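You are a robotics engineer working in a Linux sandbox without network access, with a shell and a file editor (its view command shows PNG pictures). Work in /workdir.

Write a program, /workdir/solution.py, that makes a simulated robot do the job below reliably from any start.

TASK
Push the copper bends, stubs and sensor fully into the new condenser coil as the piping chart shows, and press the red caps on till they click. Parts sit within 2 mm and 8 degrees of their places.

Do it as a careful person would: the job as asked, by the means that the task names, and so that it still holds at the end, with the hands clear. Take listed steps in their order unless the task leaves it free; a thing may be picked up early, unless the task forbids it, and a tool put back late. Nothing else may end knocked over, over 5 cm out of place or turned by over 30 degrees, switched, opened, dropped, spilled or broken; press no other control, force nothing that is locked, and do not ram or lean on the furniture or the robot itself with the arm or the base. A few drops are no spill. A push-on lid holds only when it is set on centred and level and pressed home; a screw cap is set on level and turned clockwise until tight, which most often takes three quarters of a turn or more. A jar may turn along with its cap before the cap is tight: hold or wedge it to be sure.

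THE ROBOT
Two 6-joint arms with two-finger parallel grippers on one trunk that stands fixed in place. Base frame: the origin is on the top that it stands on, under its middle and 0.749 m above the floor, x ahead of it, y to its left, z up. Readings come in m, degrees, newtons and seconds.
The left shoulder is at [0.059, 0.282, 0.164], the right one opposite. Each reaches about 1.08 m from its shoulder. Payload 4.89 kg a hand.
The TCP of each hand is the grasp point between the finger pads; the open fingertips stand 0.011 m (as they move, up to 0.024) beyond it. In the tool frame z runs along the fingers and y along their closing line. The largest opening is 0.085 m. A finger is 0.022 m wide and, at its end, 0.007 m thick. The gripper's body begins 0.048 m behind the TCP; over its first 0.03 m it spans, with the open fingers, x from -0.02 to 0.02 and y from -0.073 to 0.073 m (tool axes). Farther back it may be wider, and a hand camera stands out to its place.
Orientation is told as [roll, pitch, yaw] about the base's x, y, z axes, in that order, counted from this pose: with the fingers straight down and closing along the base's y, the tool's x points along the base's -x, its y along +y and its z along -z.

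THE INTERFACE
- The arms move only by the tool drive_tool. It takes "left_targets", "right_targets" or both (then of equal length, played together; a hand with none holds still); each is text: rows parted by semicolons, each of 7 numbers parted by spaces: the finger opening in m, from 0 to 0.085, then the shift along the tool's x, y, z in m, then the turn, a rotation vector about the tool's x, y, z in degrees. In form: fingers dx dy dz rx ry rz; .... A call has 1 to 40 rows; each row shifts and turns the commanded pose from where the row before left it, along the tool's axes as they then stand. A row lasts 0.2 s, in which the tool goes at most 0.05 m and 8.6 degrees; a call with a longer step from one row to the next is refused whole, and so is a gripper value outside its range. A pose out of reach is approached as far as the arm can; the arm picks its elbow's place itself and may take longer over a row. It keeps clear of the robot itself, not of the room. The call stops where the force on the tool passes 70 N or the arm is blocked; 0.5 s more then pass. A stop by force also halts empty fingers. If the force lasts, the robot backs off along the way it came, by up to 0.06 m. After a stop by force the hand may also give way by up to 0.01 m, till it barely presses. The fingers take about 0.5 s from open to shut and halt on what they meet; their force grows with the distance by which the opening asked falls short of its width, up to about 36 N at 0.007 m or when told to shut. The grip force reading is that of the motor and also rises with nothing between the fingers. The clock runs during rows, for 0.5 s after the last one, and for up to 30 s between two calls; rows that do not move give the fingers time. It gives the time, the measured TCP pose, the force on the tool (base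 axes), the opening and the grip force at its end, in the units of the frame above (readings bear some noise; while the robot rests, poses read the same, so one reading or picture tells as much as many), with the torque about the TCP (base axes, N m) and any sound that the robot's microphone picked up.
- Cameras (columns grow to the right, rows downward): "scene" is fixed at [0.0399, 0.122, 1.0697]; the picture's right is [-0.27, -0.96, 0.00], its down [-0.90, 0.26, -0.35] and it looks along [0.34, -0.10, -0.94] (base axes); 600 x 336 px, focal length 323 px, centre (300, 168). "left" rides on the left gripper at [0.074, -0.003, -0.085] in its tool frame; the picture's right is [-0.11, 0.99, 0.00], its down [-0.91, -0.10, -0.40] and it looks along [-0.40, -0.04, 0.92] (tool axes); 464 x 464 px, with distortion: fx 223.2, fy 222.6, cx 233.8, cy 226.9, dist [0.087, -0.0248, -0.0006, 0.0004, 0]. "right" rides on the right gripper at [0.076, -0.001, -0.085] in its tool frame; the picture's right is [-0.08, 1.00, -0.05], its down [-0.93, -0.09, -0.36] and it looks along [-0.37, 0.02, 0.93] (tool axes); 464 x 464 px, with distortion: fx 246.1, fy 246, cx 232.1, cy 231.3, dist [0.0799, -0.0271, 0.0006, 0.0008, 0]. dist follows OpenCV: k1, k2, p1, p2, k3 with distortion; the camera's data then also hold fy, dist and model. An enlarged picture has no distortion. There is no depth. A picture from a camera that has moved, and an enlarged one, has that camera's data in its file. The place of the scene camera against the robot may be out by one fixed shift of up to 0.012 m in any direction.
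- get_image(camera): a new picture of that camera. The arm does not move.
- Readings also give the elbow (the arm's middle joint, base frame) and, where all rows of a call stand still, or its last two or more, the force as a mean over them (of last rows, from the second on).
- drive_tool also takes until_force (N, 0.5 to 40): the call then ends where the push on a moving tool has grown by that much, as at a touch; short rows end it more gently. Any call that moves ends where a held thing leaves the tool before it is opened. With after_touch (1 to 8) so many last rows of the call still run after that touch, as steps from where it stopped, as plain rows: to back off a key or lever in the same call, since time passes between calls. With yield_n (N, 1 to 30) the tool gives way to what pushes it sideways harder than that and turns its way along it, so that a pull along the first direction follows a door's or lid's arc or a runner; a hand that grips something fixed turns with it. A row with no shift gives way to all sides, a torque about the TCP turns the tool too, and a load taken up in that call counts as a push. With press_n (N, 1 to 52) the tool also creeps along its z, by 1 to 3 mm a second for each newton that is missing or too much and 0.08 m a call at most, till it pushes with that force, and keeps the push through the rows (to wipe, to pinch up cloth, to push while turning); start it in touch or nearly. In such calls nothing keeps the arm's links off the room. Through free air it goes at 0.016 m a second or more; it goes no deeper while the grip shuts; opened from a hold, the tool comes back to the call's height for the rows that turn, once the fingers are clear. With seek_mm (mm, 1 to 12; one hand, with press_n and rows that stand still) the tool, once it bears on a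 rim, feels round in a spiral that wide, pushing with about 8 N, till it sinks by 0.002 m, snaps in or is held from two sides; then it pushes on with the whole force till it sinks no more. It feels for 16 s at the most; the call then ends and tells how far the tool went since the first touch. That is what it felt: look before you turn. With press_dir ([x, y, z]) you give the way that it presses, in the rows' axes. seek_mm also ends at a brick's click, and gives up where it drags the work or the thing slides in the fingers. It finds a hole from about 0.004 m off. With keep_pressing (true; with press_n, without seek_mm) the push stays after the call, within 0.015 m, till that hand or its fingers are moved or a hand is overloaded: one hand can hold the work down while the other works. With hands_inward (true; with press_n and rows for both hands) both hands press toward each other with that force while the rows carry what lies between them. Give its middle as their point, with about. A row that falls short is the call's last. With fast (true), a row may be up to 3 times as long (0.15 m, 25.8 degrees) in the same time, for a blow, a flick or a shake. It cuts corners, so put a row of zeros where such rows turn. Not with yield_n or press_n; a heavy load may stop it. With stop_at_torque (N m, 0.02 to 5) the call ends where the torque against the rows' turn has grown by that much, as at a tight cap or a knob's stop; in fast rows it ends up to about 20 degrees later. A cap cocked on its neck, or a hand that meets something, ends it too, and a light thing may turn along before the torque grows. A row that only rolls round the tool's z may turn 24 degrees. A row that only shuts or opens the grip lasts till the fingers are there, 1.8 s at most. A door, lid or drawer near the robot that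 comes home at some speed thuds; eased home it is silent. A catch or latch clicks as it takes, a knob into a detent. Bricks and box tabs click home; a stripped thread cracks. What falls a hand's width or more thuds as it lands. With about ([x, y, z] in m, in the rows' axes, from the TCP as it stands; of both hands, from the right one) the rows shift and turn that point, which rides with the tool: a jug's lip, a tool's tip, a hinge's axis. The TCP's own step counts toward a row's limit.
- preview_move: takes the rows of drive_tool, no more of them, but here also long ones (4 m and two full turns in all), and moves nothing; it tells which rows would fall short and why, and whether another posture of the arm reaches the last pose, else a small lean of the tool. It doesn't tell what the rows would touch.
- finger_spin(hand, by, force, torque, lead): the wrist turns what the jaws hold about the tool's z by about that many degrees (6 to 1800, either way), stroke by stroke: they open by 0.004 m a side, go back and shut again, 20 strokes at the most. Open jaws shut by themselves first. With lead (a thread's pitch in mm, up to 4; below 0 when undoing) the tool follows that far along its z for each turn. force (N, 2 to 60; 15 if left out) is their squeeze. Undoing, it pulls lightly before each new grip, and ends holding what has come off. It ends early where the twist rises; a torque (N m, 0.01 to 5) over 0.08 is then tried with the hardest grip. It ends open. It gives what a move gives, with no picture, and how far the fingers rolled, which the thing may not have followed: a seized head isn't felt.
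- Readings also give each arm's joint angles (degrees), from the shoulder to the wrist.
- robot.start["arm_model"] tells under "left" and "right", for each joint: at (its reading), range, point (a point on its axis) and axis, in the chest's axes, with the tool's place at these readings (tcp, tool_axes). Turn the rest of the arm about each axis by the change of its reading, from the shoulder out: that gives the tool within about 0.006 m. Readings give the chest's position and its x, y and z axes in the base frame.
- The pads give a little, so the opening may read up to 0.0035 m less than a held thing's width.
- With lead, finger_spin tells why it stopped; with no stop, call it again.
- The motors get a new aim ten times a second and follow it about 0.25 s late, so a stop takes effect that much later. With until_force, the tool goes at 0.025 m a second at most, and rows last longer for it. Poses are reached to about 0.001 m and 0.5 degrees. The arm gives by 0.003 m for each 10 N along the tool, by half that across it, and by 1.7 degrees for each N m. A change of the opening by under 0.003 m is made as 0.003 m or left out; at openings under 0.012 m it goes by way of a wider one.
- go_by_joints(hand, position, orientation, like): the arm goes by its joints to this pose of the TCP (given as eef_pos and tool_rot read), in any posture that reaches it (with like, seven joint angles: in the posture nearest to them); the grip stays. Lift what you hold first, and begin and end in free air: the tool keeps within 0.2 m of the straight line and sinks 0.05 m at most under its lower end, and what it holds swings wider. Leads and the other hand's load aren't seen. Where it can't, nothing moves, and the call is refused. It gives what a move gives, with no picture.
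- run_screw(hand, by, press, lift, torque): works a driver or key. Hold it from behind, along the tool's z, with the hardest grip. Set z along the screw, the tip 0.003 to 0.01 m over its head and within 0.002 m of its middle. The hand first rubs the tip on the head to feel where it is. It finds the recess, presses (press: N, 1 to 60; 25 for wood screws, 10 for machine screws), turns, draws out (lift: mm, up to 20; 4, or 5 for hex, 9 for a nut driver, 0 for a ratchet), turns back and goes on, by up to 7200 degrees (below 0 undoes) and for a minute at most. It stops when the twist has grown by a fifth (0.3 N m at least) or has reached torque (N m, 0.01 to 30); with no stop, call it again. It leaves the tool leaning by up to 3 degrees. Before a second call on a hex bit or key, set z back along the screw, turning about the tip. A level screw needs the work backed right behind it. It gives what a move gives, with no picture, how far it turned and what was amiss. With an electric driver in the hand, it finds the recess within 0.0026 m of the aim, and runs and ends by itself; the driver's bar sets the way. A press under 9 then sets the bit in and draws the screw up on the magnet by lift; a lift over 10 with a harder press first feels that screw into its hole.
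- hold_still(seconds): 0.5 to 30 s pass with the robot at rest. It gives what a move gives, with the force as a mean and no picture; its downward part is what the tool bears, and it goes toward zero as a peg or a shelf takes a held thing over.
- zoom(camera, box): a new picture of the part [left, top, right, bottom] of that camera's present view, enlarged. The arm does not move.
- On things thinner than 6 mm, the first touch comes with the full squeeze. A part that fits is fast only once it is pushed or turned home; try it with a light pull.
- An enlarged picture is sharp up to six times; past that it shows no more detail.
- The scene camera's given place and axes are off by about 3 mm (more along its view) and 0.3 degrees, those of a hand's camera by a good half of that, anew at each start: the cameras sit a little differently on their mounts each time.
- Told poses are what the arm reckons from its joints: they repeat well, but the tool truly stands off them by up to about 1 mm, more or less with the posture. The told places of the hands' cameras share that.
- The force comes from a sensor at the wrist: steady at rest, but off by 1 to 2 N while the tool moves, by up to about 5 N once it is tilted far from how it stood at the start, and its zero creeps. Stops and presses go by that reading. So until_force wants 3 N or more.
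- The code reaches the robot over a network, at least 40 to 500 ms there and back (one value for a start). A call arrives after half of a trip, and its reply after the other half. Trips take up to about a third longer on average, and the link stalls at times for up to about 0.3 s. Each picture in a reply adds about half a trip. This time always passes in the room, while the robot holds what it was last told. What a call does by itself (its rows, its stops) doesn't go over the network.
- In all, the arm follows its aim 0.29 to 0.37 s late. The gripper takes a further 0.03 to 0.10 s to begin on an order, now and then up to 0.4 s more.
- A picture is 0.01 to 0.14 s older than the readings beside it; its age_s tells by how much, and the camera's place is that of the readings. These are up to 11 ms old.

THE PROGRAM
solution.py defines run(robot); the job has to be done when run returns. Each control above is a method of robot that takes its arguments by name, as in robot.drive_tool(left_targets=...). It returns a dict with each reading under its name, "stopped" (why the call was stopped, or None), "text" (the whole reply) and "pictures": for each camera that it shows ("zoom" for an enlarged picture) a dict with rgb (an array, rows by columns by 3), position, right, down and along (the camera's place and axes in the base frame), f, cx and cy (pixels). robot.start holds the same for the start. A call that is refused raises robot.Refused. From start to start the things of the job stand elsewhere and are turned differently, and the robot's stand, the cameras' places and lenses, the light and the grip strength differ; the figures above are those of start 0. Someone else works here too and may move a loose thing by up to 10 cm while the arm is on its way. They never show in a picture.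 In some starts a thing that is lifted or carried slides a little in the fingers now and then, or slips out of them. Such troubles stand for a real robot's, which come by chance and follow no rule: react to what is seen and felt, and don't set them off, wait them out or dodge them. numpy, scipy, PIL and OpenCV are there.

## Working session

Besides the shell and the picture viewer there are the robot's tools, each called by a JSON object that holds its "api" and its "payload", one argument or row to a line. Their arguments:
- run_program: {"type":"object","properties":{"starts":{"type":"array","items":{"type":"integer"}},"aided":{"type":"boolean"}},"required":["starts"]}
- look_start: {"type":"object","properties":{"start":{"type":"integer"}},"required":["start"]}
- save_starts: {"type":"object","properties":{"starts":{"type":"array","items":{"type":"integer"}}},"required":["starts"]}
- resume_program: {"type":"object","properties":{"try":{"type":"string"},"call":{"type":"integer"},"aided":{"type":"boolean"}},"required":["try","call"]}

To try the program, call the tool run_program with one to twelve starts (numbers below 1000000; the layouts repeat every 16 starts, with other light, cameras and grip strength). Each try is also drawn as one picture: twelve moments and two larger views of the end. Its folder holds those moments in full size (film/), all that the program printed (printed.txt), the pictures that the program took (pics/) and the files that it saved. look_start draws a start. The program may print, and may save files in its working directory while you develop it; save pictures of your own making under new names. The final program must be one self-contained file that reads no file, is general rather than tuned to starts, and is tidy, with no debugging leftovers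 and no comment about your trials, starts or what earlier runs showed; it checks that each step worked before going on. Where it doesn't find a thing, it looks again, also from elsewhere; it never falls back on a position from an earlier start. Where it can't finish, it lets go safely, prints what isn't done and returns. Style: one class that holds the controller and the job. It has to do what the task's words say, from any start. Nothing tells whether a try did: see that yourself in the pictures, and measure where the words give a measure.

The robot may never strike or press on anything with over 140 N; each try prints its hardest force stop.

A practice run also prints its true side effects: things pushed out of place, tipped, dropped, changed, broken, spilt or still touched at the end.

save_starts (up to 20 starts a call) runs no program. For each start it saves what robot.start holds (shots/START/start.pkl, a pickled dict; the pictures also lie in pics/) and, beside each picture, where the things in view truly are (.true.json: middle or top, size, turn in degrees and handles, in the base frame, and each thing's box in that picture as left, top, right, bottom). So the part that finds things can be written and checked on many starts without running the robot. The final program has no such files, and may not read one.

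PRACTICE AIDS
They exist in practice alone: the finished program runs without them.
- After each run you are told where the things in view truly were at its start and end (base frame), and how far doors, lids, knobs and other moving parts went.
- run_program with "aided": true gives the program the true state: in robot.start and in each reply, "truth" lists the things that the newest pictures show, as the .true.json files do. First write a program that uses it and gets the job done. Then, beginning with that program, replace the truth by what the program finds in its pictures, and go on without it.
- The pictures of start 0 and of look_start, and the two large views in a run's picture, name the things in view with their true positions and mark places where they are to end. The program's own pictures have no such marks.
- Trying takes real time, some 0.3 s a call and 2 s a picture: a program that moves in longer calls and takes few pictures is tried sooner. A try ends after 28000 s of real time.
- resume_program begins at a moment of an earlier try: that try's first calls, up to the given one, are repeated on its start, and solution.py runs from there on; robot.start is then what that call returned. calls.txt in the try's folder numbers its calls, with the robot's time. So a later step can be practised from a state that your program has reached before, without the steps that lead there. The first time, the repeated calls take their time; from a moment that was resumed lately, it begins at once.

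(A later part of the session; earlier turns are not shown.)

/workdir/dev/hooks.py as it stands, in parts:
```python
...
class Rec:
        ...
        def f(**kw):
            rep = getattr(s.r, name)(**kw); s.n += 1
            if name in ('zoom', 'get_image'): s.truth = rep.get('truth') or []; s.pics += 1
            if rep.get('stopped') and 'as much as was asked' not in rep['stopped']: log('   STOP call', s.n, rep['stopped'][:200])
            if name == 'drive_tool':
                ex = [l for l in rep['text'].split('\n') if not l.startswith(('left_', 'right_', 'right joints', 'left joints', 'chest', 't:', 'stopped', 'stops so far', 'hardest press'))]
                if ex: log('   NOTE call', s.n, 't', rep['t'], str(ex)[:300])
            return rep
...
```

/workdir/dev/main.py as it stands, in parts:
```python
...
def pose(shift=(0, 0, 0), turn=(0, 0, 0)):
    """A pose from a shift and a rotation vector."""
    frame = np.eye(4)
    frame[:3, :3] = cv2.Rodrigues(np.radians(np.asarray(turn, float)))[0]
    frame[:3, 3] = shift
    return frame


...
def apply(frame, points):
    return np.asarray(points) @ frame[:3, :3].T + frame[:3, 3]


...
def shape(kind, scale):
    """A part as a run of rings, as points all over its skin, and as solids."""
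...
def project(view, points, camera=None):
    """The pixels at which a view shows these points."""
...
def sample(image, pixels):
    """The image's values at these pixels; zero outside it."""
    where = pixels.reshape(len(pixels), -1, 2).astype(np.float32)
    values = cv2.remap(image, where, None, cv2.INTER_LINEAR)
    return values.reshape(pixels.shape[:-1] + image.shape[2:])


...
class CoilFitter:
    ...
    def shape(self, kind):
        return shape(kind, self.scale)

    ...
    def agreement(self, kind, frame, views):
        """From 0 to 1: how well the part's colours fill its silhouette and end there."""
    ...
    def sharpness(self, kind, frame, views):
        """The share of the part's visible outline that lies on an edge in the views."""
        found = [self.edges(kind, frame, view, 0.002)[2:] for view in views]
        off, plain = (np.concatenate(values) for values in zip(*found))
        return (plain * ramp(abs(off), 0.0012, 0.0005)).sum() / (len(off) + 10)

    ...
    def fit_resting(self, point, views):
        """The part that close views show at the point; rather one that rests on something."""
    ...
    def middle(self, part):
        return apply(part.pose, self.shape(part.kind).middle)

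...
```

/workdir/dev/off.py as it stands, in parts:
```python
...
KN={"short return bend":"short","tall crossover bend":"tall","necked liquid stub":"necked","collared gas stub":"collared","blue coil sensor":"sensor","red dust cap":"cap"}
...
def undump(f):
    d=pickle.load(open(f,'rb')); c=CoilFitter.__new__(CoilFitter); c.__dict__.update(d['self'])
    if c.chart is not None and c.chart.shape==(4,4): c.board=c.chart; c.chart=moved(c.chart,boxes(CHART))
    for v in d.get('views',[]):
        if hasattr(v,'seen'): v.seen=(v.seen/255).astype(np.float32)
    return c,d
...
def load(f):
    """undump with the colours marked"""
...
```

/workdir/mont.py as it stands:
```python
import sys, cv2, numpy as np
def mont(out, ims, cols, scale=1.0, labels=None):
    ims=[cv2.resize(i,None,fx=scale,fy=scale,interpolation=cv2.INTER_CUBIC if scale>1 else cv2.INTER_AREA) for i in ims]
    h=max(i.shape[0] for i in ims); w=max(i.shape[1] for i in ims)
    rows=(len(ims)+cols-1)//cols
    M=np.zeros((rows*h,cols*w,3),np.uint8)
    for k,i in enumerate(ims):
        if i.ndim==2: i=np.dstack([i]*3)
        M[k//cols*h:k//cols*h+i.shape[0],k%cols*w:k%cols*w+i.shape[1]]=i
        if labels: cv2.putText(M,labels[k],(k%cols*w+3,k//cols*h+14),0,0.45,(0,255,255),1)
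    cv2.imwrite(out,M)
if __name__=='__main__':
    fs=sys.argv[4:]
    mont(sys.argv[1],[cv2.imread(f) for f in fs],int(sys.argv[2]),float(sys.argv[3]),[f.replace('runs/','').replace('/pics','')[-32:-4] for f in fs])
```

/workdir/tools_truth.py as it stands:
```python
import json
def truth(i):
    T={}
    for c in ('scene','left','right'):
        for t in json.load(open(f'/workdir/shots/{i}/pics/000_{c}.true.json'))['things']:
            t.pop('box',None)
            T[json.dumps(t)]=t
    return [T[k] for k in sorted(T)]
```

View /workdir/pics/a.png

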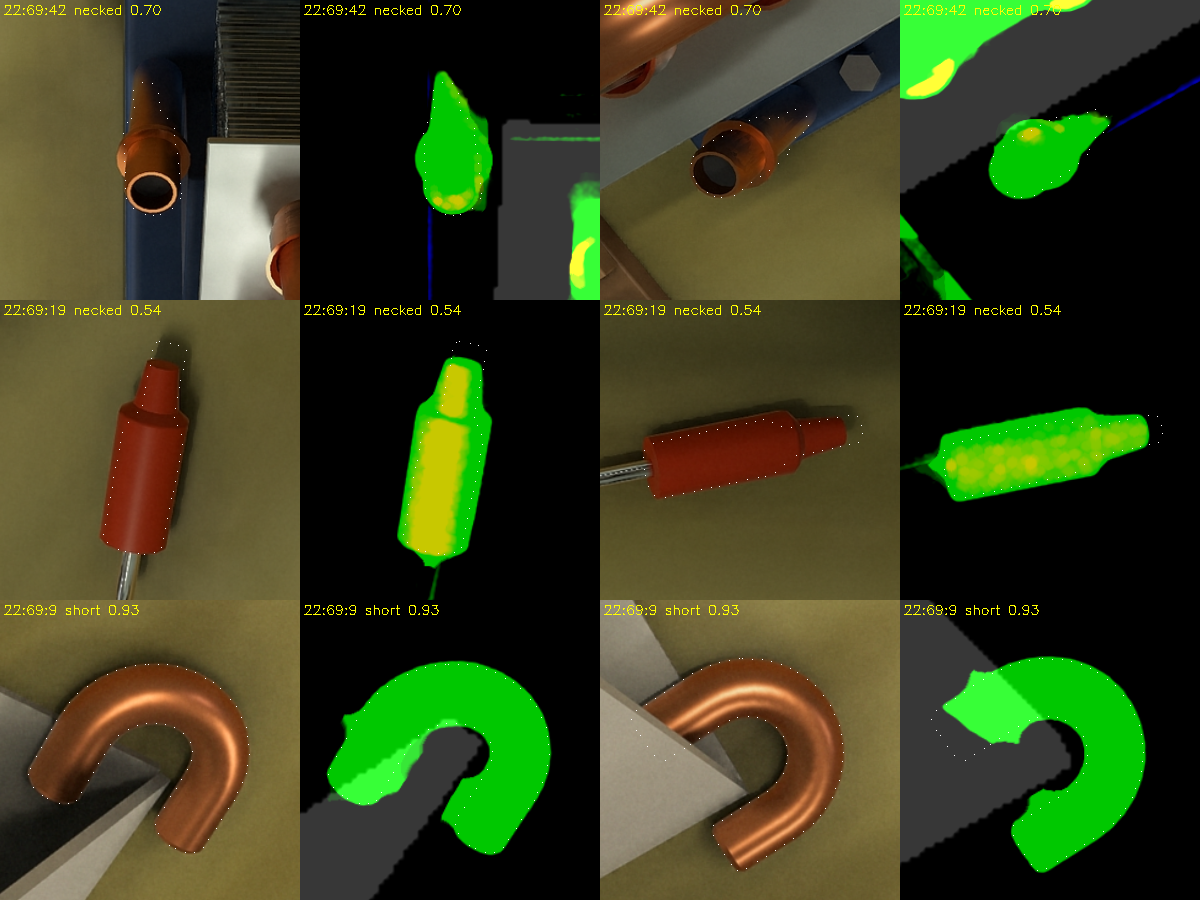

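```bash
cd /workdir/dev; cat > decoy.py <<'EOF'
from off import *
from multiprocessing import Pool
def one(f):
    c,d=undump(f); r=d.get('result')
    if r is None or r.quality>.74 or r.quality<.25: return None
    try: c,d=load(f)
    except Exception as e: return None
    r=c.fit_resting(d['point'],d['views']); p=c.middle(r)
    t=min(d['truth'],key=lambda t:norm(t['centre']-p),default=None); name=t['name'] if t and norm(t['centre']-p)<.025 else None
    red=np.mean([sample(v.red,project(v,apply(r.pose,c.shape(r.kind).skin[::7]))).mean() for v in d['views']])
    return f[8:-8],len(d['views']),r.kind,round(float(r.quality),2),'agr %.2f sharp %.2f red %.2f'%(c.agreement(r.kind,r.pose,d['views']),c.sharpness(r.kind,r.pose,d['views']),red),round(r.pose[2,2],1),np.round(apply(inv(c.work),p)*1000),name
if __name__=='__main__':
    fs=sorted(sum((glob.glob(f'../runs/{a}/*_fit.pkl') for a in sys.argv[1:]),[]))
    R=[r for r in Pool(2).imap(one,fs) if r]
    print('REAL');  [print(*r) for r in sorted(R,key=lambda r:r[3]) if r[-1] in KN and (r[3]<.68 or KN[r[-1]]!=r[2])]
    print('OTHER'); [print(*r) for r in sorted(R,key=lambda r:-r[3]) if r[-1] not in KN and r[3]>.47]
EOF
time python3 decoy.py '01[45678]_*' '02[12]_*'
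```

```text
REAL
016_start19/028 3 necked 0.35 agr 0.42 sharp 0.30 red 0.00 0.1 [ 74. 453.   7.] short return bend
016_start24/027 3 short 0.45 agr 0.58 sharp 0.35 red 0.03 0.2 [299. 295.  16.] short return bend
016_start24/106 3 tall 0.45 agr 0.60 sharp 0.34 red 0.06 -0.1 [294. 271.  23.] short return bend
016_start24/026 2 short 0.46 agr 0.57 sharp 0.37 red 0.02 0.1 [298. 290.   9.] short return bend
016_start24/105 2 short 0.47 agr 0.50 sharp 0.45 red 0.05 -0.4 [302. 271.  11.] short return bend
016_start24/029 2 short 0.5 agr 0.55 sharp 0.46 red 0.03 0.0 [302. 289.   6.] short return bend
016_start19/027 2 short 0.53 agr 0.57 sharp 0.50 red 0.00 -1.0 [ 77. 460.  18.] short return bend
018_start48/040 2 sensor 0.53 agr 0.58 sharp 0.49 red 0.18 1.0 [57. 76. 21.] blue coil sensor
018_start48/095 2 sensor 0.53 agr 0.59 sharp 0.48 red 0.18 1.0 [57. 76. 21.] blue coil sensor
017_start30/064 3 collared 0.56 agr 0.55 sharp 0.57 red 0.36 1.0 [ 42. -52.  32.] collared gas stub
017_start30/056 3 collared 0.59 agr 0.56 sharp 0.63 red 0.42 1.0 [ 43. -51.  34.] collared gas stub
017_start30/063 2 collared 0.59 agr 0.57 sharp 0.60 red 0.33 1.0 [ 42. -52.  33.] collared gas stub
018_start48/041 3 sensor 0.59 agr 0.64 sharp 0.55 red 0.25 1.0 [57. 76. 21.] blue coil sensor
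017_start30/035 3 collared 0.6 agr 0.56 sharp 0.66 red 0.41 1.0 [ 43. -52.  34.] collared gas stub
016_start24/019 2 short 0.61 agr 0.61 sharp 0.61 red 0.02 0.1 [290. 297.  18.] short return bend
017_start30/034 2 collared 0.61 agr 0.54 sharp 0.69 red 0.39 1.0 [ 43. -52.  33.] collared gas stub
018_start46/034 2 collared 0.61 agr 0.61 sharp 0.60 red 0.26 1.0 [ 42. -52.  32.] collared gas stub
016_start24/020 3 short 0.62 agr 0.60 sharp 0.64 red 0.03 0.1 [290. 297.  18.] short return bend
016_start24/088 2 short 0.62 agr 0.58 sharp 0.66 red 0.05 -0.0 [305. 283.   6.] short return bend
017_start30/055 2 collared 0.62 agr 0.55 sharp 0.70 red 0.38 1.0 [ 43. -51.  33.] collared gas stub
018_start46/035 3 collared 0.63 agr 0.62 sharp 0.65 red 0.24 1.0 [ 42. -52.  32.] collared gas stub
018_start48/096 3 sensor 0.63 agr 0.68 sharp 0.58 red 0.27 1.0 [57. 76. 21.] blue coil sensor
014_start26/063 3 collared 0.64 agr 0.80 sharp 0.51 red 0.00 1.0 [125. 186.  24.] collared gas stub
015_start26/043 3 necked 0.64 agr 0.69 sharp 0.59 red 0.00 1.0 [ 57. 408.  22.] necked liquid stub
016_start24/089 3 short 0.64 agr 0.59 sharp 0.70 red 0.05 0.0 [305. 282.   6.] short return bend
014_start26/062 2 collared 0.65 agr 0.80 sharp 0.53 red 0.00 1.0 [125. 186.  25.] collared gas stub
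014_start26/065 2 necked 0.65 agr 0.75 sharp 0.56 red 0.00 -1.0 [  24. -426.   22.] collared gas stub
016_start24/030 3 short 0.65 agr 0.57 sharp 0.74 red 0.03 0.0 [304. 287.   6.] short return bend
018_start46/037 2 sensor 0.65 agr 0.62 sharp 0.68 red 0.29 1.0 [ 63. 198.  22.] blue coil sensor
016_start24/094 2 short 0.66 agr 0.57 sharp 0.76 red 0.03 0.0 [302. 268.   6.] short return bend
017_start32/044 2 sensor 0.66 agr 0.57 sharp 0.77 red 0.09 1.0 [58. 75. 21.] blue coil sensor
014_start26/066 3 collared 0.67 agr 0.78 sharp 0.58 red 0.00 1.0 [  23. -426.   24.] collared gas stub
015_start26/045 2 collared 0.67 agr 0.82 sharp 0.55 red 0.00 1.0 [  22. -425.   23.] collared gas stub
016_start24/092 3 short 0.67 agr 0.60 sharp 0.74 red 0.03 0.0 [304. 273.   6.] short return bend
016_start28/059 2 collared 0.67 agr 0.79 sharp 0.57 red 0.01 1.0 [ 107. -184.   23.] collared gas stub
018_start62/036 2 collared 0.67 agr 0.67 sharp 0.66 red 0.00 1.0 [ 42. -53.  33.] collared gas stub
018_start62/037 3 collared 0.67 agr 0.70 sharp 0.64 red 0.01 1.0 [ 42. -52.  33.] collared gas stub
015_start21/042 2 necked 0.7 agr 0.79 sharp 0.61 red 0.04 -1.0 [-44. 168.  37.] collared gas stub
022_start69/042 2 necked 0.7 agr 0.80 sharp 0.61 red 0.08 -1.0 [-44. 168.  37.] collared gas stub
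OTHER
015_start27/104 3 collared 0.56 agr 0.63 sharp 0.49 red 0.00 -0.1 [ 88. -67.   8.] None
016_start24/055 3 necked 0.55 agr 0.50 sharp 0.60 red 0.95 -0.0 [-20. 449.   7.] red test plug
017_start30/080 2 necked 0.55 agr 0.48 sharp 0.63 red 0.94 -0.0 [-93. 453.   7.] red test plug
017_start30/081 3 necked 0.55 agr 0.49 sharp 0.62 red 0.94 -0.0 [-93. 453.   7.] red test plug
022_start69/030 2 necked 0.55 agr 0.60 sharp 0.51 red 0.41 -0.2 [-52. 471.   8.] None
016_start24/046 2 necked 0.54 agr 0.50 sharp 0.57 red 0.96 -0.1 [-21. 449.   6.] None
017_start30/039 2 necked 0.54 agr 0.50 sharp 0.57 red 0.96 -0.0 [-92. 453.   6.] None
017_start30/040 3 necked 0.54 agr 0.50 sharp 0.58 red 0.95 -0.0 [-92. 453.   7.] None
017_start30/061 3 necked 0.54 agr 0.49 sharp 0.59 red 0.93 -0.0 [-93. 453.   7.] None
022_start69/020 3 necked 0.54 agr 0.59 sharp 0.50 red 0.39 -0.1 [-52. 473.   7.] None
015_start27/109 2 collared 0.53 agr 0.64 sharp 0.43 red 0.00 -0.1 [ 88. -67.   9.] None
016_start24/109 3 necked 0.53 agr 0.49 sharp 0.57 red 0.95 -0.0 [-21. 450.   7.] red test plug
017_start30/079 3 necked 0.53 agr 0.50 sharp 0.56 red 0.95 -0.0 [-92. 453.   7.] red test plug
022_start69/019 2 necked 0.53 agr 0.58 sharp 0.49 red 0.44 -0.1 [-52. 473.   7.] None
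022_start69/050 3 necked 0.53 agr 0.58 sharp 0.49 red 0.43 -0.0 [-52. 473.   7.] None
015_start21/050 2 necked 0.52 agr 0.50 sharp 0.53 red 0.96 -0.1 [-51. 472.   7.] None
015_start21/070 3 necked 0.52 agr 0.48 sharp 0.57 red 0.96 -0.0 [-52. 474.   7.] None
016_start21/061 2 necked 0.52 agr 0.46 sharp 0.60 red 0.93 -0.0 [-52. 475.   7.] red test plug
016_start24/054 2 necked 0.52 agr 0.49 sharp 0.55 red 0.95 -0.0 [-20. 450.   7.] red test plug
017_start30/060 2 necked 0.52 agr 0.49 sharp 0.56 red 0.94 -0.0 [-93. 453.   6.] None
017_start30/078 2 necked 0.52 agr 0.50 sharp 0.54 red 0.96 -0.0 [-92. 453.   6.] red test plug
022_start69/031 3 necked 0.52 agr 0.59 sharp 0.47 red 0.45 -0.0 [-51. 469.   7.] None
022_start69/049 2 necked 0.52 agr 0.54 sharp 0.51 red 0.47 0.4 [-52. 470.  14.] None
014_start21/076 2 necked 0.51 agr 0.49 sharp 0.54 red 0.97 -0.1 [-53. 474.   5.] red test plug
015_start21/069 2 necked 0.51 agr 0.47 sharp 0.55 red 0.96 -0.0 [-52. 474.   6.] None
015_start21/074 2 sensor 0.51 agr 0.53 sharp 0.48 red 0.09 0.4 [-45. 603.  13.] None
016_start24/108 2 necked 0.51 agr 0.49 sharp 0.52 red 0.96 -0.0 [-21. 450.   7.] red test plug
016_start24/111 3 necked 0.51 agr 0.50 sharp 0.53 red 0.95 -0.0 [-21. 449.   7.] red test plug
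018_start48/055 2 necked 0.51 agr 0.48 sharp 0.53 red 0.96 -0.1 [-95. 458.   7.] None
018_start48/056 3 necked 0.51 agr 0.48 sharp 0.54 red 0.95 -0.1 [-94. 459.   8.] None
014_start31/046 2 cap 0.5 agr 0.59 sharp 0.43 red 0.84 1.0 [-59. 521.  11.] None
015_start21/051 3 necked 0.5 agr 0.49 sharp 0.51 red 0.95 -0.0 [-53. 474.   6.] None
016_start21/062 3 necked 0.5 agr 0.47 sharp 0.53 red 0.94 -0.0 [-52. 475.   6.] None
014_start21/077 3 necked 0.49 agr 0.47 sharp 0.51 red 0.95 0.0 [-53. 475.   7.] red test plug
015_start16/066 2 necked 0.49 agr 0.49 sharp 0.49 red 0.96 -0.1 [-93. 459.   6.] red test plug
015_start16/067 3 necked 0.49 agr 0.48 sharp 0.50 red 0.96 0.0 [-93. 459.   6.] red test plug
015_start27/059 2 necked 0.49 agr 0.50 sharp 0.49 red 0.96 -0.1 [-110.  511.    5.] red test plug
016_start24/110 2 necked 0.49 agr 0.49 sharp 0.49 red 0.95 0.0 [-20. 449.   6.] red test plug
016_start29/130 2 cap 0.49 agr 0.56 sharp 0.43 red 0.86 0.8 [-36. 523.  12.] None
015_start21/083 2 cap 0.48 agr 0.59 sharp 0.40 red 0.69 0.3 [-47. 463.  11.] None
015_start21/084 3 necked 0.48 agr 0.50 sharp 0.46 red 0.96 -0.1 [-53. 473.   6.] None
016_start24/047 3 necked 0.48 agr 0.50 sharp 0.46 red 0.95 0.0 [-20. 448.   6.] red test plug
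016_start25/069 2 necked 0.48 agr 0.48 sharp 0.47 red 0.95 -0.0 [-81. 495.   7.] red test plug
016_start29/131 3 cap 0.48 agr 0.54 sharp 0.42 red 0.83 0.3 [-36. 524.  10.] None
018_start48/083 2 necked 0.48 agr 0.48 sharp 0.48 red 0.96 -0.0 [-95. 458.   7.] None
018_start48/084 3 necked 0.48 agr 0.48 sharp 0.48 red 0.96 -0.0 [-95. 458.   7.] red test plug
018_start58/043 2 necked 0.48 agr 0.47 sharp 0.50 red 0.94 -0.0 [-76. 502.   6.] None
018_start58/044 3 necked 0.48 agr 0.47 sharp 0.49 red 0.95 -0.0 [-76. 502.   6.] None
real	9m33.699s
user	18m38.415s
sys	0m12.524s
```

```bash
cd /workdir/dev; wc -l main.py; sed -n 1,420p main.py
```

```text
1807 main.py
"""Fits the bends, stubs, sensor and caps into the condenser coil as its piping chart shows.

The coil's tube ends locate the work and calibrate the hand cameras. Each part is found by its
outline, gripped where the arm has room, measured in the fingers by the other hand's camera, led
into its place by touch, and pressed home with the shut fingertips.

Poses are 4 x 4 matrices, lengths are in metres and angles in degrees. The coil's frame lies on the
bench under its middle, x towards the back row. A part's frame lies at its foot, z up.
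"""
import heapq
import itertools
import math
from contextlib import suppress
from functools import lru_cache
from types import SimpleNamespace

import cv2
import numpy as np
from numpy.linalg import inv, norm
from scipy.optimize import least_squares, minimize
from scipy.spatial import cKDTree
from scipy.spatial.transform import Rotation

SIDE = {"left": 1.0, "right": -1.0}
OTHER = {"left": "right", "right": "left"}
DOWN = np.diag([-1.0, 1.0, -1.0, 1.0])
MIRROR = {"left": np.diag([1.0, -1.0, 1.0, 1.0]), "right": np.eye(4)}

# The right arm; the left one is its mirror image.
SHOULDER = np.array([0.06, -0.42, 0.164])
UPPER_ARM, FOREARM, WRIST_SIDE, WRIST, TOOL = 0.425, 0.392, 0.134, 0.1, 0.242
JOINT_RANGE = np.array([[-130, -75, 18, -58, 20, -169], [130, 105, 160, 266, 160, 169]])
PARKED_JOINTS = (-22, 102, 80, 90, -82)
WIDE, JAW_SPARE = 0.085, 0.008
ARM_YIELD = 0.0003  # metres for each newton
ARM_PLATES = [((-0.04, y - 0.1, -0.02), (0.162, y + 0.1, 0.004)) for y in (-0.42, 0.42)]
SHOULDER_RIM = np.array([[0.058 * math.cos(turn), y, 0.058 * math.sin(turn), 0.012]
                         for y in (0.17, 0.195) for turn in np.radians(range(0, 360, 15))])
# The robot refuses to come closer to itself than this.
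ELBOW_LIMIT, ARMS_APART = 158, 0.036
HAND_GUARD = np.array([[0, 0, -0.02, 0.073], [0, 0, -0.06, 0.073], [0.082, 0, -0.099, 0.034]])

# The work at nominal size; the measured pitch of the coil scales it.
PITCH, TUBE, RIM_RADIUS, RIM_HEIGHT = 0.031, 0.006, 0.0082, 0.095
HOLES = np.array([[(row - 0.5) * PITCH * 0.75 ** 0.5, (5.75 - row / 2 - i) * PITCH, RIM_HEIGHT]
                  for row in (0, 1) for i in range(12)])
WELL = np.array([-0.042, 0.0, 0.092])
END_PLATE = np.array([[x, y, 0.081] for x in (-0.028, 0.028) for y in np.linspace(-0.186, 0.186, 49)])
HEIGHT = {"short": 0.0365, "tall": 0.0525, "necked": 0.044, "collared": 0.05, "sensor": 0.0415,
          "cap": 0.017}
DEPTH = {"short": 0.009, "tall": 0.009, "necked": 0.009, "collared": 0.009, "sensor": 0.02,
         "cap": 0.012}
SPAN = {"short": PITCH, "tall": PITCH * 3 ** 0.5}
PROFILE_MM = {
    "necked": [(0, 5.2), (1, 6), (25, 6), (30, 3.15), (44, 3.15)],
    "collared": [(0, 5.2), (1, 6), (35.5, 6), (36, 8.2), (37, 8.2), (38, 6), (50, 6)],
    "sensor": [(0, 2.3), (1, 2.85), (21, 2.85), (21.1, 5.7), (38.5, 5.7), (41.5, 3.8)],
    "cap": [(0, 9), (16, 9), (17, 8.2)],
}
# Where a part can be pinched: the point between the pads, the turns that take y to the closing
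# line, the width there and a cost.
FACES, ENDS = [(0, 0, 0), (0, 0, 180)], [(90, 0, 0), (-90, 0, 0)]
LEGS, ALL_ROUND = [(0, 0, 90), (0, 0, 270)], [(0, 0, turn) for turn in range(0, 360, 15)]
PINCHES = {
    "short": [((0, 0, 0.0305), FACES, 0.012, 0), ((0, 0, 0.0155), LEGS, 0.043, 2),
              ((0, 0, 0.006), LEGS, 0.043, 3),
              *(((x, 0, z), LEGS, 0.012, 4) for x in (-0.0155, 0.0155) for z in (0.005, 0.012))],
    "tall": [((0, 0, 0.0475), FACES, 0.012, 0), ((0, 0, 0.029), LEGS, 0.0657, 2),
             ((0, 0, 0.0465), ENDS, 0.012, 4),
             *(((x, 0, z), LEGS, 0.012, 4) for x in (-0.0268, 0.0268) for z in (0.007, 0.019, 0.031))],
    "necked": [((0, 0, 0.039), ALL_ROUND, 0.0063, 0), ((0, 0, 0.021), ALL_ROUND, 0.012, 2),
               ((0, 0, 0.007), ALL_ROUND, 0.012, 3), ((0, 0, 0.022), ENDS, 0.044, 3)],
    "collared": [((0, 0, 0.046), ALL_ROUND, 0.012, 0), ((0, 0, 0.021), ALL_ROUND, 0.012, 2),
                 ((0, 0, 0.007), ALL_ROUND, 0.012, 3), ((0, 0, 0.025), ENDS, 0.05, 3)],
    "sensor": [((0, 0, 0.034), ALL_ROUND, 0.0114, 0), ((0, 0, 0.027), ALL_ROUND, 0.0114, 2),
               ((0, 0, 0.006), ALL_ROUND, 0.0057, 3), ((0, 0, 0.0207), ENDS, 0.0415, 4)],
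    "cap": [((0, 0, 0.0115), ALL_ROUND, 0.018, 0), ((0, 0, 0.005), ALL_ROUND, 0.018, 2),
            ((0, 0, 0.0085), ENDS, 0.017, 3)],
}
# Where that point lies on the pads: beside their middle, behind their edge, and a cost.
ON_PAD = [(0, 0.007, 0), (0, 0.0045, 0.4), (-0.006, 0.007, 0.7), (0.006, 0.007, 0.7),
          (-0.0075, 0.003, 1.2), (0.0075, 0.003, 1.2)]
NAME = {"short": "short bend", "tall": "tall bend", "necked": "necked stub",
        "collared": "collared stub", "sensor": "sensor", "cap": "cap"}
# What is left over of the parts that go into the coil gets a second turn before the caps.
STAGES = (("short",), ("tall",), ("necked", "collared"), ("sensor",)) * 2 + (("cap",),)

# Boxes (low and high corner) to keep out of: the coil, and the bench's fixed equipment round it.
COIL_TOP = [((-0.0335, -0.1975, 0.077), (0.0335, 0.1975, 0.081)),
            ((-0.022, -0.187, 0.08), (0.022, 0.187, RIM_HEIGHT)),
            ((-0.052, -0.012, 0.069), (-0.033, 0.012, 0.073)),
            ((-0.048, -0.006, 0.07), (-0.036, 0.006, 0.092))]
FITTED_PARTS = [((-0.022, -0.187, RIM_HEIGHT), (0.022, 0.187, 0.141))]
COIL_FOOT = [((-0.032, -0.19, 0), (0.032, 0.19, 0.078)),
             ((-0.05, -0.203, 0), (0.05, 0.203, 0.008)),
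             ((-0.039, 0.127, 0), (0.039, 0.169, 0.048)),
             ((-0.039, -0.169, 0), (0.039, -0.127, 0.048))]
CHART = [((-0.003, -0.209, 0), (0.006, 0.209, 0.305))]
RACK = [((-0.101, -0.064, 0), (0.101, 0.064, 0.016))]
HOLDER = [((-0.007, -0.007, 0), (0.007, 0.007, 0.02)),
          ((-0.016, -0.01, 0), (0.016, 0.01, 0.004)),
          ((-0.01, -0.016, 0), (0.01, 0.016, 0.004))]
TALL_FIXTURES = [((0.38, -2, 0), (0.6, 2, 2)),
                 ((0.108, 0.445, 0), (0.172, 1.5, 0.066)),
                 ((0.24, 0.41, 0), (0.305, 0.475, 0.245)),
                 ((0.2, 0.455, 0), (0.345, 0.6, 0.285)),
                 ((0.15, 0.5, 0), (0.22, 0.57, 0.265)),
                 ((0.17, 0.665, 0), (0.4, 1.5, 0.275))]

STILL = (0, 0, 0, 0, 0, 0)
LEAST_ROOM = 0.001
PRESS_FORCES = (51, 56, 61)
SEATED_WITHIN = 0.0012


def pose(shift=(0, 0, 0), turn=(0, 0, 0)):
    """A pose from a shift and a rotation vector."""
    frame = np.eye(4)
    frame[:3, :3] = cv2.Rodrigues(np.radians(np.asarray(turn, float)))[0]
    frame[:3, 3] = shift
    return frame


def turn_of(frame):
    return Rotation.from_matrix(frame[:3, :3]).as_rotvec(degrees=True)


def raised(frame, height):
    return pose((0, 0, height)) @ frame


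def downward(position, yaw=0.0, pitch=0.0):
    """A tool pose with the fingers down, pitched about their closing line."""
    return pose(position, (0, 0, yaw)) @ pose(turn=(0, pitch, 0)) @ DOWN


def apply(frame, points):
    return np.asarray(points) @ frame[:3, :3].T + frame[:3, 3]


def unit(vectors):
    return vectors / np.maximum(norm(vectors, axis=-1, keepdims=True), 1e-12)


def grid(*axes):
    return np.stack(np.meshgrid(*axes, indexing="ij"), -1).squeeze()


def lattice(*axes):
    """All the points of a grid, one a row."""
    return grid(*axes).reshape(-1, len(axes))


def boxes(corners, radius=0.0):
    """Solids, one a row: three axes, middle, half sizes and the radius of a skin round the box."""
    low, high = np.array(corners, float).transpose(1, 0, 2)
    return np.c_[np.tile(np.eye(3).ravel(), (len(low), 1)), (low + high) / 2, abs(high - low) / 2,
                 np.full(len(low), radius)]


def rod(start, end, radius, half_width=0.0):
    """A round-ended solid between two points, which may be widened along x."""
    start, end = np.asarray(start, float), np.asarray(end, float)
    z = unit(end - start)
    y = unit(np.array([0, z[2], -z[1]])) if abs(z[0]) < 0.9999 else np.array([0.0, 1.0, 0.0])
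    x = [y[1] * z[2] - y[2] * z[1], y[2] * z[0], -y[1] * z[0]]
    sizes = [half_width, 0, norm(end - start) / 2, radius]
    return np.concatenate([x, y, z, (start + end) / 2, sizes])[None]


def moved(frame, solids):
    axes = solids[:, :9].reshape(-1, 3, 3) @ frame[:3, :3].T
    return np.hstack([axes.reshape(-1, 9), apply(frame, solids[:, 9:12]), solids[:, 12:]])


def padded(solids, margin):
    return np.c_[solids[:, :15], solids[:, 15] + margin]


def distances(points, solids):
    """How far each point is from the nearest solid; below zero inside it."""
    axes = solids[:, :9].reshape(-1, 3, 3).transpose(1, 0, 2)
    local = axes @ points.T - (axes * solids[:, 9:12]).sum(2)[..., None]
    beyond = abs(local) - solids[:, 12:15].T[..., None]
    outside = np.sqrt((np.maximum(beyond, 0) ** 2).sum(0)) + np.minimum(beyond.max(0), 0)
    return (outside - solids[:, 15:]).min(0)


def spacing(frame, spheres, solids):
    """The least distance from spheres (x, y, z, radius) that ride on a frame to the solids."""
    return (distances(apply(frame, spheres[:, :3]), solids) - spheres[:, 3]).min()


def crossed(eye, rays, solids):
    """Which rays from the eye meet one of the solids."""
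    hit = np.zeros(rays.shape[:-1], bool)
    for solid in solids:
        axes, half = solid[:9].reshape(3, 3), solid[12:15] + solid[15]
        slope = 1 / (axes @ rays.reshape(-1, 3).T + 1e-12)
        middle, spread = (axes @ (solid[9:12] - eye))[:, None] * slope, half[:, None] * abs(slope)
        enter, leave = (middle - spread).max(0), (middle + spread).min(0)
        hit |= ((enter < leave) & (enter > 0)).reshape(hit.shape)
    return hit


def balls(solids):
    """Spheres that stand for the solids in tests of clearance."""
    found = []
    for solid in solids:
        step = max(1.3 * solid[15], 0.007)
        ticks = [np.linspace(-half, half, math.ceil(2 * half / step) + 1) for half in solid[12:15]]
        points = lattice(*ticks) @ solid[:9].reshape(3, 3) + solid[9:12]
        found.append(np.c_[points, np.full(len(points), solid[15])])
    return np.vstack(found)


def fingertip(gap):
    """How far the fingertips stand beyond the TCP at this opening."""
    return math.sqrt(0.057 ** 2 - (gap / 2 - 0.0057) ** 2) - 0.0328


def finger_solids(gap):
    tip, y = fingertip(gap), gap / 2
    one = boxes([((-0.011, y, tip - 0.037), (0.011, y + 0.007, tip)),
                 ((-0.0075, y + 0.007, tip - 0.04), (0.0075, y + 0.0135, tip - 0.0065))])
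    return np.vstack([one, moved(MIRROR["left"], one)])


@lru_cache(None)
def hand_solids(gap):
    """The gripper in the tool frame; the last solid is its camera."""
    tip, y = fingertip(gap), gap / 2
    knuckle = (0, 0.057 + 0.14 * gap, -0.063 - 0.3 * gap)
    links = np.vstack([rod((0, y + 0.007, tip - 0.044), (0, 0.013, -0.078), 0.007, 0.0125),
                       rod((0, y + 0.025, tip - 0.049), knuckle, 0.008, 0.008)])
    return np.vstack([finger_solids(gap), links, moved(MIRROR["left"], links),
                      boxes([((-0.003, -0.026, -0.1), (0.003, 0.026, -0.066))], 0.018),
                      rod((0, 0, -0.125), (0, 0, -0.265), 0.046),
                      boxes([((-0.047, -0.008, -0.115), (-0.04, 0.008, -0.092))], 0.016),
                      rod((0.05, 0, -0.115), (0.082, 0, -0.099), 0.027)])


@lru_cache(None)
def hand_balls(gap):
    return balls(hand_solids(gap))


def joints_for(hand, tool):
    """The joint angles that give this tool pose with the elbow up, or None."""
    tool = MIRROR[hand] @ tool @ MIRROR[hand]
    x, y, z = tool[:3, 3] - TOOL * tool[:3, 2] - SHOULDER
    if math.hypot(x, y) < WRIST_SIDE + 0.025:
        return None
    pan = math.atan2(y, x) - math.asin(WRIST_SIDE / math.hypot(x, y))
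    local = pose(turn=(0, 0, -math.degrees(pan))) @ tool @ DOWN
    dip = math.atan2(local[0, 2], local[2, 2])
    out = math.sqrt(x * x + y * y - WRIST_SIDE ** 2) - WRIST * math.cos(dip)
    up = z + WRIST * math.sin(dip)
    cosine = (out * out + up * up - UPPER_ARM ** 2 - FOREARM ** 2) / (2 * UPPER_ARM * FOREARM)
    if max(abs(cosine), abs(local[1, 2])) >= 1:
        return None
    elbow = math.acos(cosine)
    lift = math.atan2(out, up) - math.atan2(FOREARM * math.sin(elbow), UPPER_ARM + FOREARM * cosine)
    joints = np.degrees([pan, lift, elbow, lift + elbow - dip, math.acos(-local[1, 2]),
                         -math.atan2(local[1, 0], local[1, 1])])
    return joints if ((joints > JOINT_RANGE[0]) & (joints < JOINT_RANGE[1])).all() else None


def arm_frames(hand, joints):
    """The frames of the shoulder, elbow, wrist and tool."""
    pan, lift, bend, dip, roll, spin = joints
    shoulder = MIRROR[hand] @ pose(SHOULDER, (0, 0, pan)) @ pose(turn=(0, lift, 0))
    elbow = shoulder @ pose((0, 0, UPPER_ARM), (0, bend, 0))
    wrist = elbow @ pose((0, WRIST_SIDE, FOREARM), (0, -dip, 0))
    tool = wrist @ pose((WRIST, 0, 0), (90 - roll, 0, 0)) @ DOWN @ pose((0, 0, TOOL), (0, 0, spin))
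    return shoulder, elbow, wrist, tool @ MIRROR[hand]


@lru_cache(None)
def link_solids():
    """The upper arm, forearm and wrist, each in its own frame."""
    return (np.vstack([rod((0, 0, 0), (0, 0.16, 0), 0.066),
                       rod((0, 0.138, 0), (0, 0.138, UPPER_ARM), 0.06),
                       rod((0, 0, UPPER_ARM), (0, 0.16, UPPER_ARM), 0.066)]),
            rod((0, 0.007, 0), (0, 0.007, FOREARM), 0.05),
            np.vstack([rod((0, -0.155, 0), (0, 0, 0), 0.05),
                       rod((-0.025, 0, 0), (WRIST, 0, 0), 0.05)]))


@lru_cache(None)
def link_balls():
    return [balls(solids) for solids in link_solids()]


def pan_limit(hand, solids):
    """How far outwards an arm can swing before its shoulder's housing meets the solids."""
    for pan in range(-20, JOINT_RANGE[0, 0], -1):
        if spacing(arm_frames(hand, (pan, 0, 0, 0, 0, 0))[0], SHOULDER_RIM, solids) < 0:
            break
    return pan


@lru_cache(None)
def parking(hand, limit):
    """The resting place of an arm with this pan limit, and the room that its upper arm takes there."""
    shoulder, _, _, tool = arm_frames(hand, (max(-52, limit + 3), *PARKED_JOINTS))
    return SimpleNamespace(tool=tool, solids=padded(moved(shoulder, link_solids()[0]), ARMS_APART))


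@lru_cache(None)
def trunk():
    """The robot's middle with the mast of its scene camera."""
    return np.vstack([boxes([((-0.11, -0.028, 0), (0.078, 0.028, 0.105)),
                             ((-0.055, -0.055, 0), (0.055, 0.055, 0.07))]),
                      rod((0, 0, 0.1), (-0.15, 0, 0.8), 0.025)])


@lru_cache(None)
def arm_base(hand):
    return moved(MIRROR[hand], rod(SHOULDER * [1, 1, 0], SHOULDER, 0.068))


@lru_cache(None)
def shape(kind, scale):
    """A part as a run of rings, as points all over its skin, and as solids."""
    if kind in SPAN:
        arc, half, radius = np.linspace(0, np.pi / 2, 7), SPAN[kind] / 2, PITCH / 2
        leg = HEIGHT[kind] - TUBE - radius
        x = np.r_[-half, -half, radius - half - radius * np.cos(arc)]
        z, lean = np.r_[0, 0.001, leg + radius * np.sin(arc)], np.r_[0, 0, arc]
        x, z, lean = np.r_[x, -x[::-1]], np.r_[z, z[::-1]], np.r_[lean, np.pi - lean[::-1]]
        radii = np.where(z > 0, TUBE, 0.0052)
        knots = np.c_[x, 0 * x, np.maximum(z, TUBE)][[0, 3, 6, 11, 14, 17]] * scale
        solids = np.vstack([rod(a, b, TUBE + 0.001) for a, b in zip(knots, knots[1:])])
    else:
        z, radii = np.array(PROFILE_MM[kind]).T / 1000
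        x = lean = 0 * z
        core = radii.max() - 0.005
        solids = boxes([((-core, -core, 0.005), (core, core, z[-1] * scale - 0.005))], 0.005)
    around = np.linspace(0, 2 * np.pi, 24, endpoint=False)[:, None]
    across = np.c_[np.cos(lean), 0 * lean, -np.sin(lean)][:, None]
    spokes = np.cos(around) * across + np.sin(around) * [0, 1, 0]
    rings = (np.c_[x, 0 * x, z][:, None] + radii[:, None, None] * spokes) * scale
    skin = [np.linspace(a, b, int(norm(a - b, axis=1).max() / 0.0008) + 2)
            for a, b in zip(rings, rings[1:])]
    pieces = {"sensor": {"copper": rings[:3], "blue": rings[3:]},
              "cap": {"red": rings}}.get(kind, {"copper": rings})
    return SimpleNamespace(rings=rings, pieces=pieces, skin=np.vstack(skin).reshape(-1, 3), solids=solids,
                           spins=[pose(turn=turn) for turn in (FACES if kind in SPAN else ALL_ROUND)],
                           middle=np.array([0, 0, HEIGHT[kind] * scale / 2]))


@lru_cache(None)
def holds(kind, scale):
    """The ways to hold a part: cost, the tool's pose and the pinched point in its frame, and width."""
    found, skin = [], shape(kind, scale).skin
    for point, turns, width, cost in PINCHES[kind]:
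        point, width = np.multiply(point, scale), width * scale
        jaws = np.vstack([finger_solids(width + spare) for spare in (0.001, JAW_SPARE)])
        for pitch, (aside, depth, extra) in itertools.product(range(-165, 181, 15), ON_PAD):
            jaw = downward((0, 0, 0), 0, pitch) @ pose((aside, 0, depth - fingertip(width)))
            for turn in turns:
                tool = pose(point, turn) @ jaw
                if kind in SPAN or turn == turns[0]:
                    fits = distances(apply(inv(tool), skin), jaws).min() > 0
                if fits:
                    lean = math.acos(np.clip(-tool[2, 2], -1, 1))
                    found.append((cost + extra + 3 * lean, tool, point, width))
    return found


def loose_part(kind, frame, quality):
    """A part on the bench: not yet examined closely, nor found blocked by something on top of it."""
    return SimpleNamespace(kind=kind, pose=frame, quality=quality, examined=False, blocked=False)


def alike(grip, other):
    return grip.hand == other.hand and norm((grip.tool - other.tool) * [1, 1, 1, 30]) < 0.45


def signature(kind, frame):
    """A pose in round numbers, without the turns that leave this kind of part as it is."""
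    across = np.outer(frame[:3, 0], frame[:3, 0]) * (kind in SPAN)
    return tuple(np.c_[frame[:3, 2:], across].round(3).flat)


def varied(guesses):
    """The first five (kind, pose) that differ, with two at most of one kind and lean."""
    chosen = []
    for kind, frame in guesses:
        rivals = [other[:3, 2] for its_kind, other in chosen
                  if its_kind == kind and abs(other[2, 2] - frame[2, 2]) < 0.4]
        if len(chosen) < 5 and len(rivals) < 2 and all(axis @ frame[:3, 2] < 0.95 for axis in rivals):
            chosen.append((kind, frame))
    return chosen


def project(view, points, camera=None):
    """The pixels at which a view shows these points."""
    camera = view.camera if camera is None else camera
    local = (points - camera[:3, 3]) @ camera[:3, :3]
    flat = local[..., :2] / np.maximum(local[..., 2:], 1e-3)
    r2 = np.minimum((flat * flat).sum(-1, keepdims=True), 2.5)
    return flat * (1 + view.dist[0] * r2 + view.dist[1] * r2 * r2) * view.focal + view.centre


def rays_of(view, pixels):
    flat = bent = (pixels - view.centre) / view.focal
    for _ in range(4):
        r2 = np.minimum((flat * flat).sum(-1, keepdims=True), 2.5)
        flat = bent / (1 + view.dist[0] * r2 + view.dist[1] * r2 * r2)
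    return flat @ view.camera[:3, :2].T + view.camera[:3, 2]


def pixels_per_metre(view, point):
    return view.focal[0] / max((point - view.camera[:3, 3]) @ view.camera[:3, 2], 0.05)


def sample(image, pixels):
    """The image's values at these pixels; zero outside it."""
```

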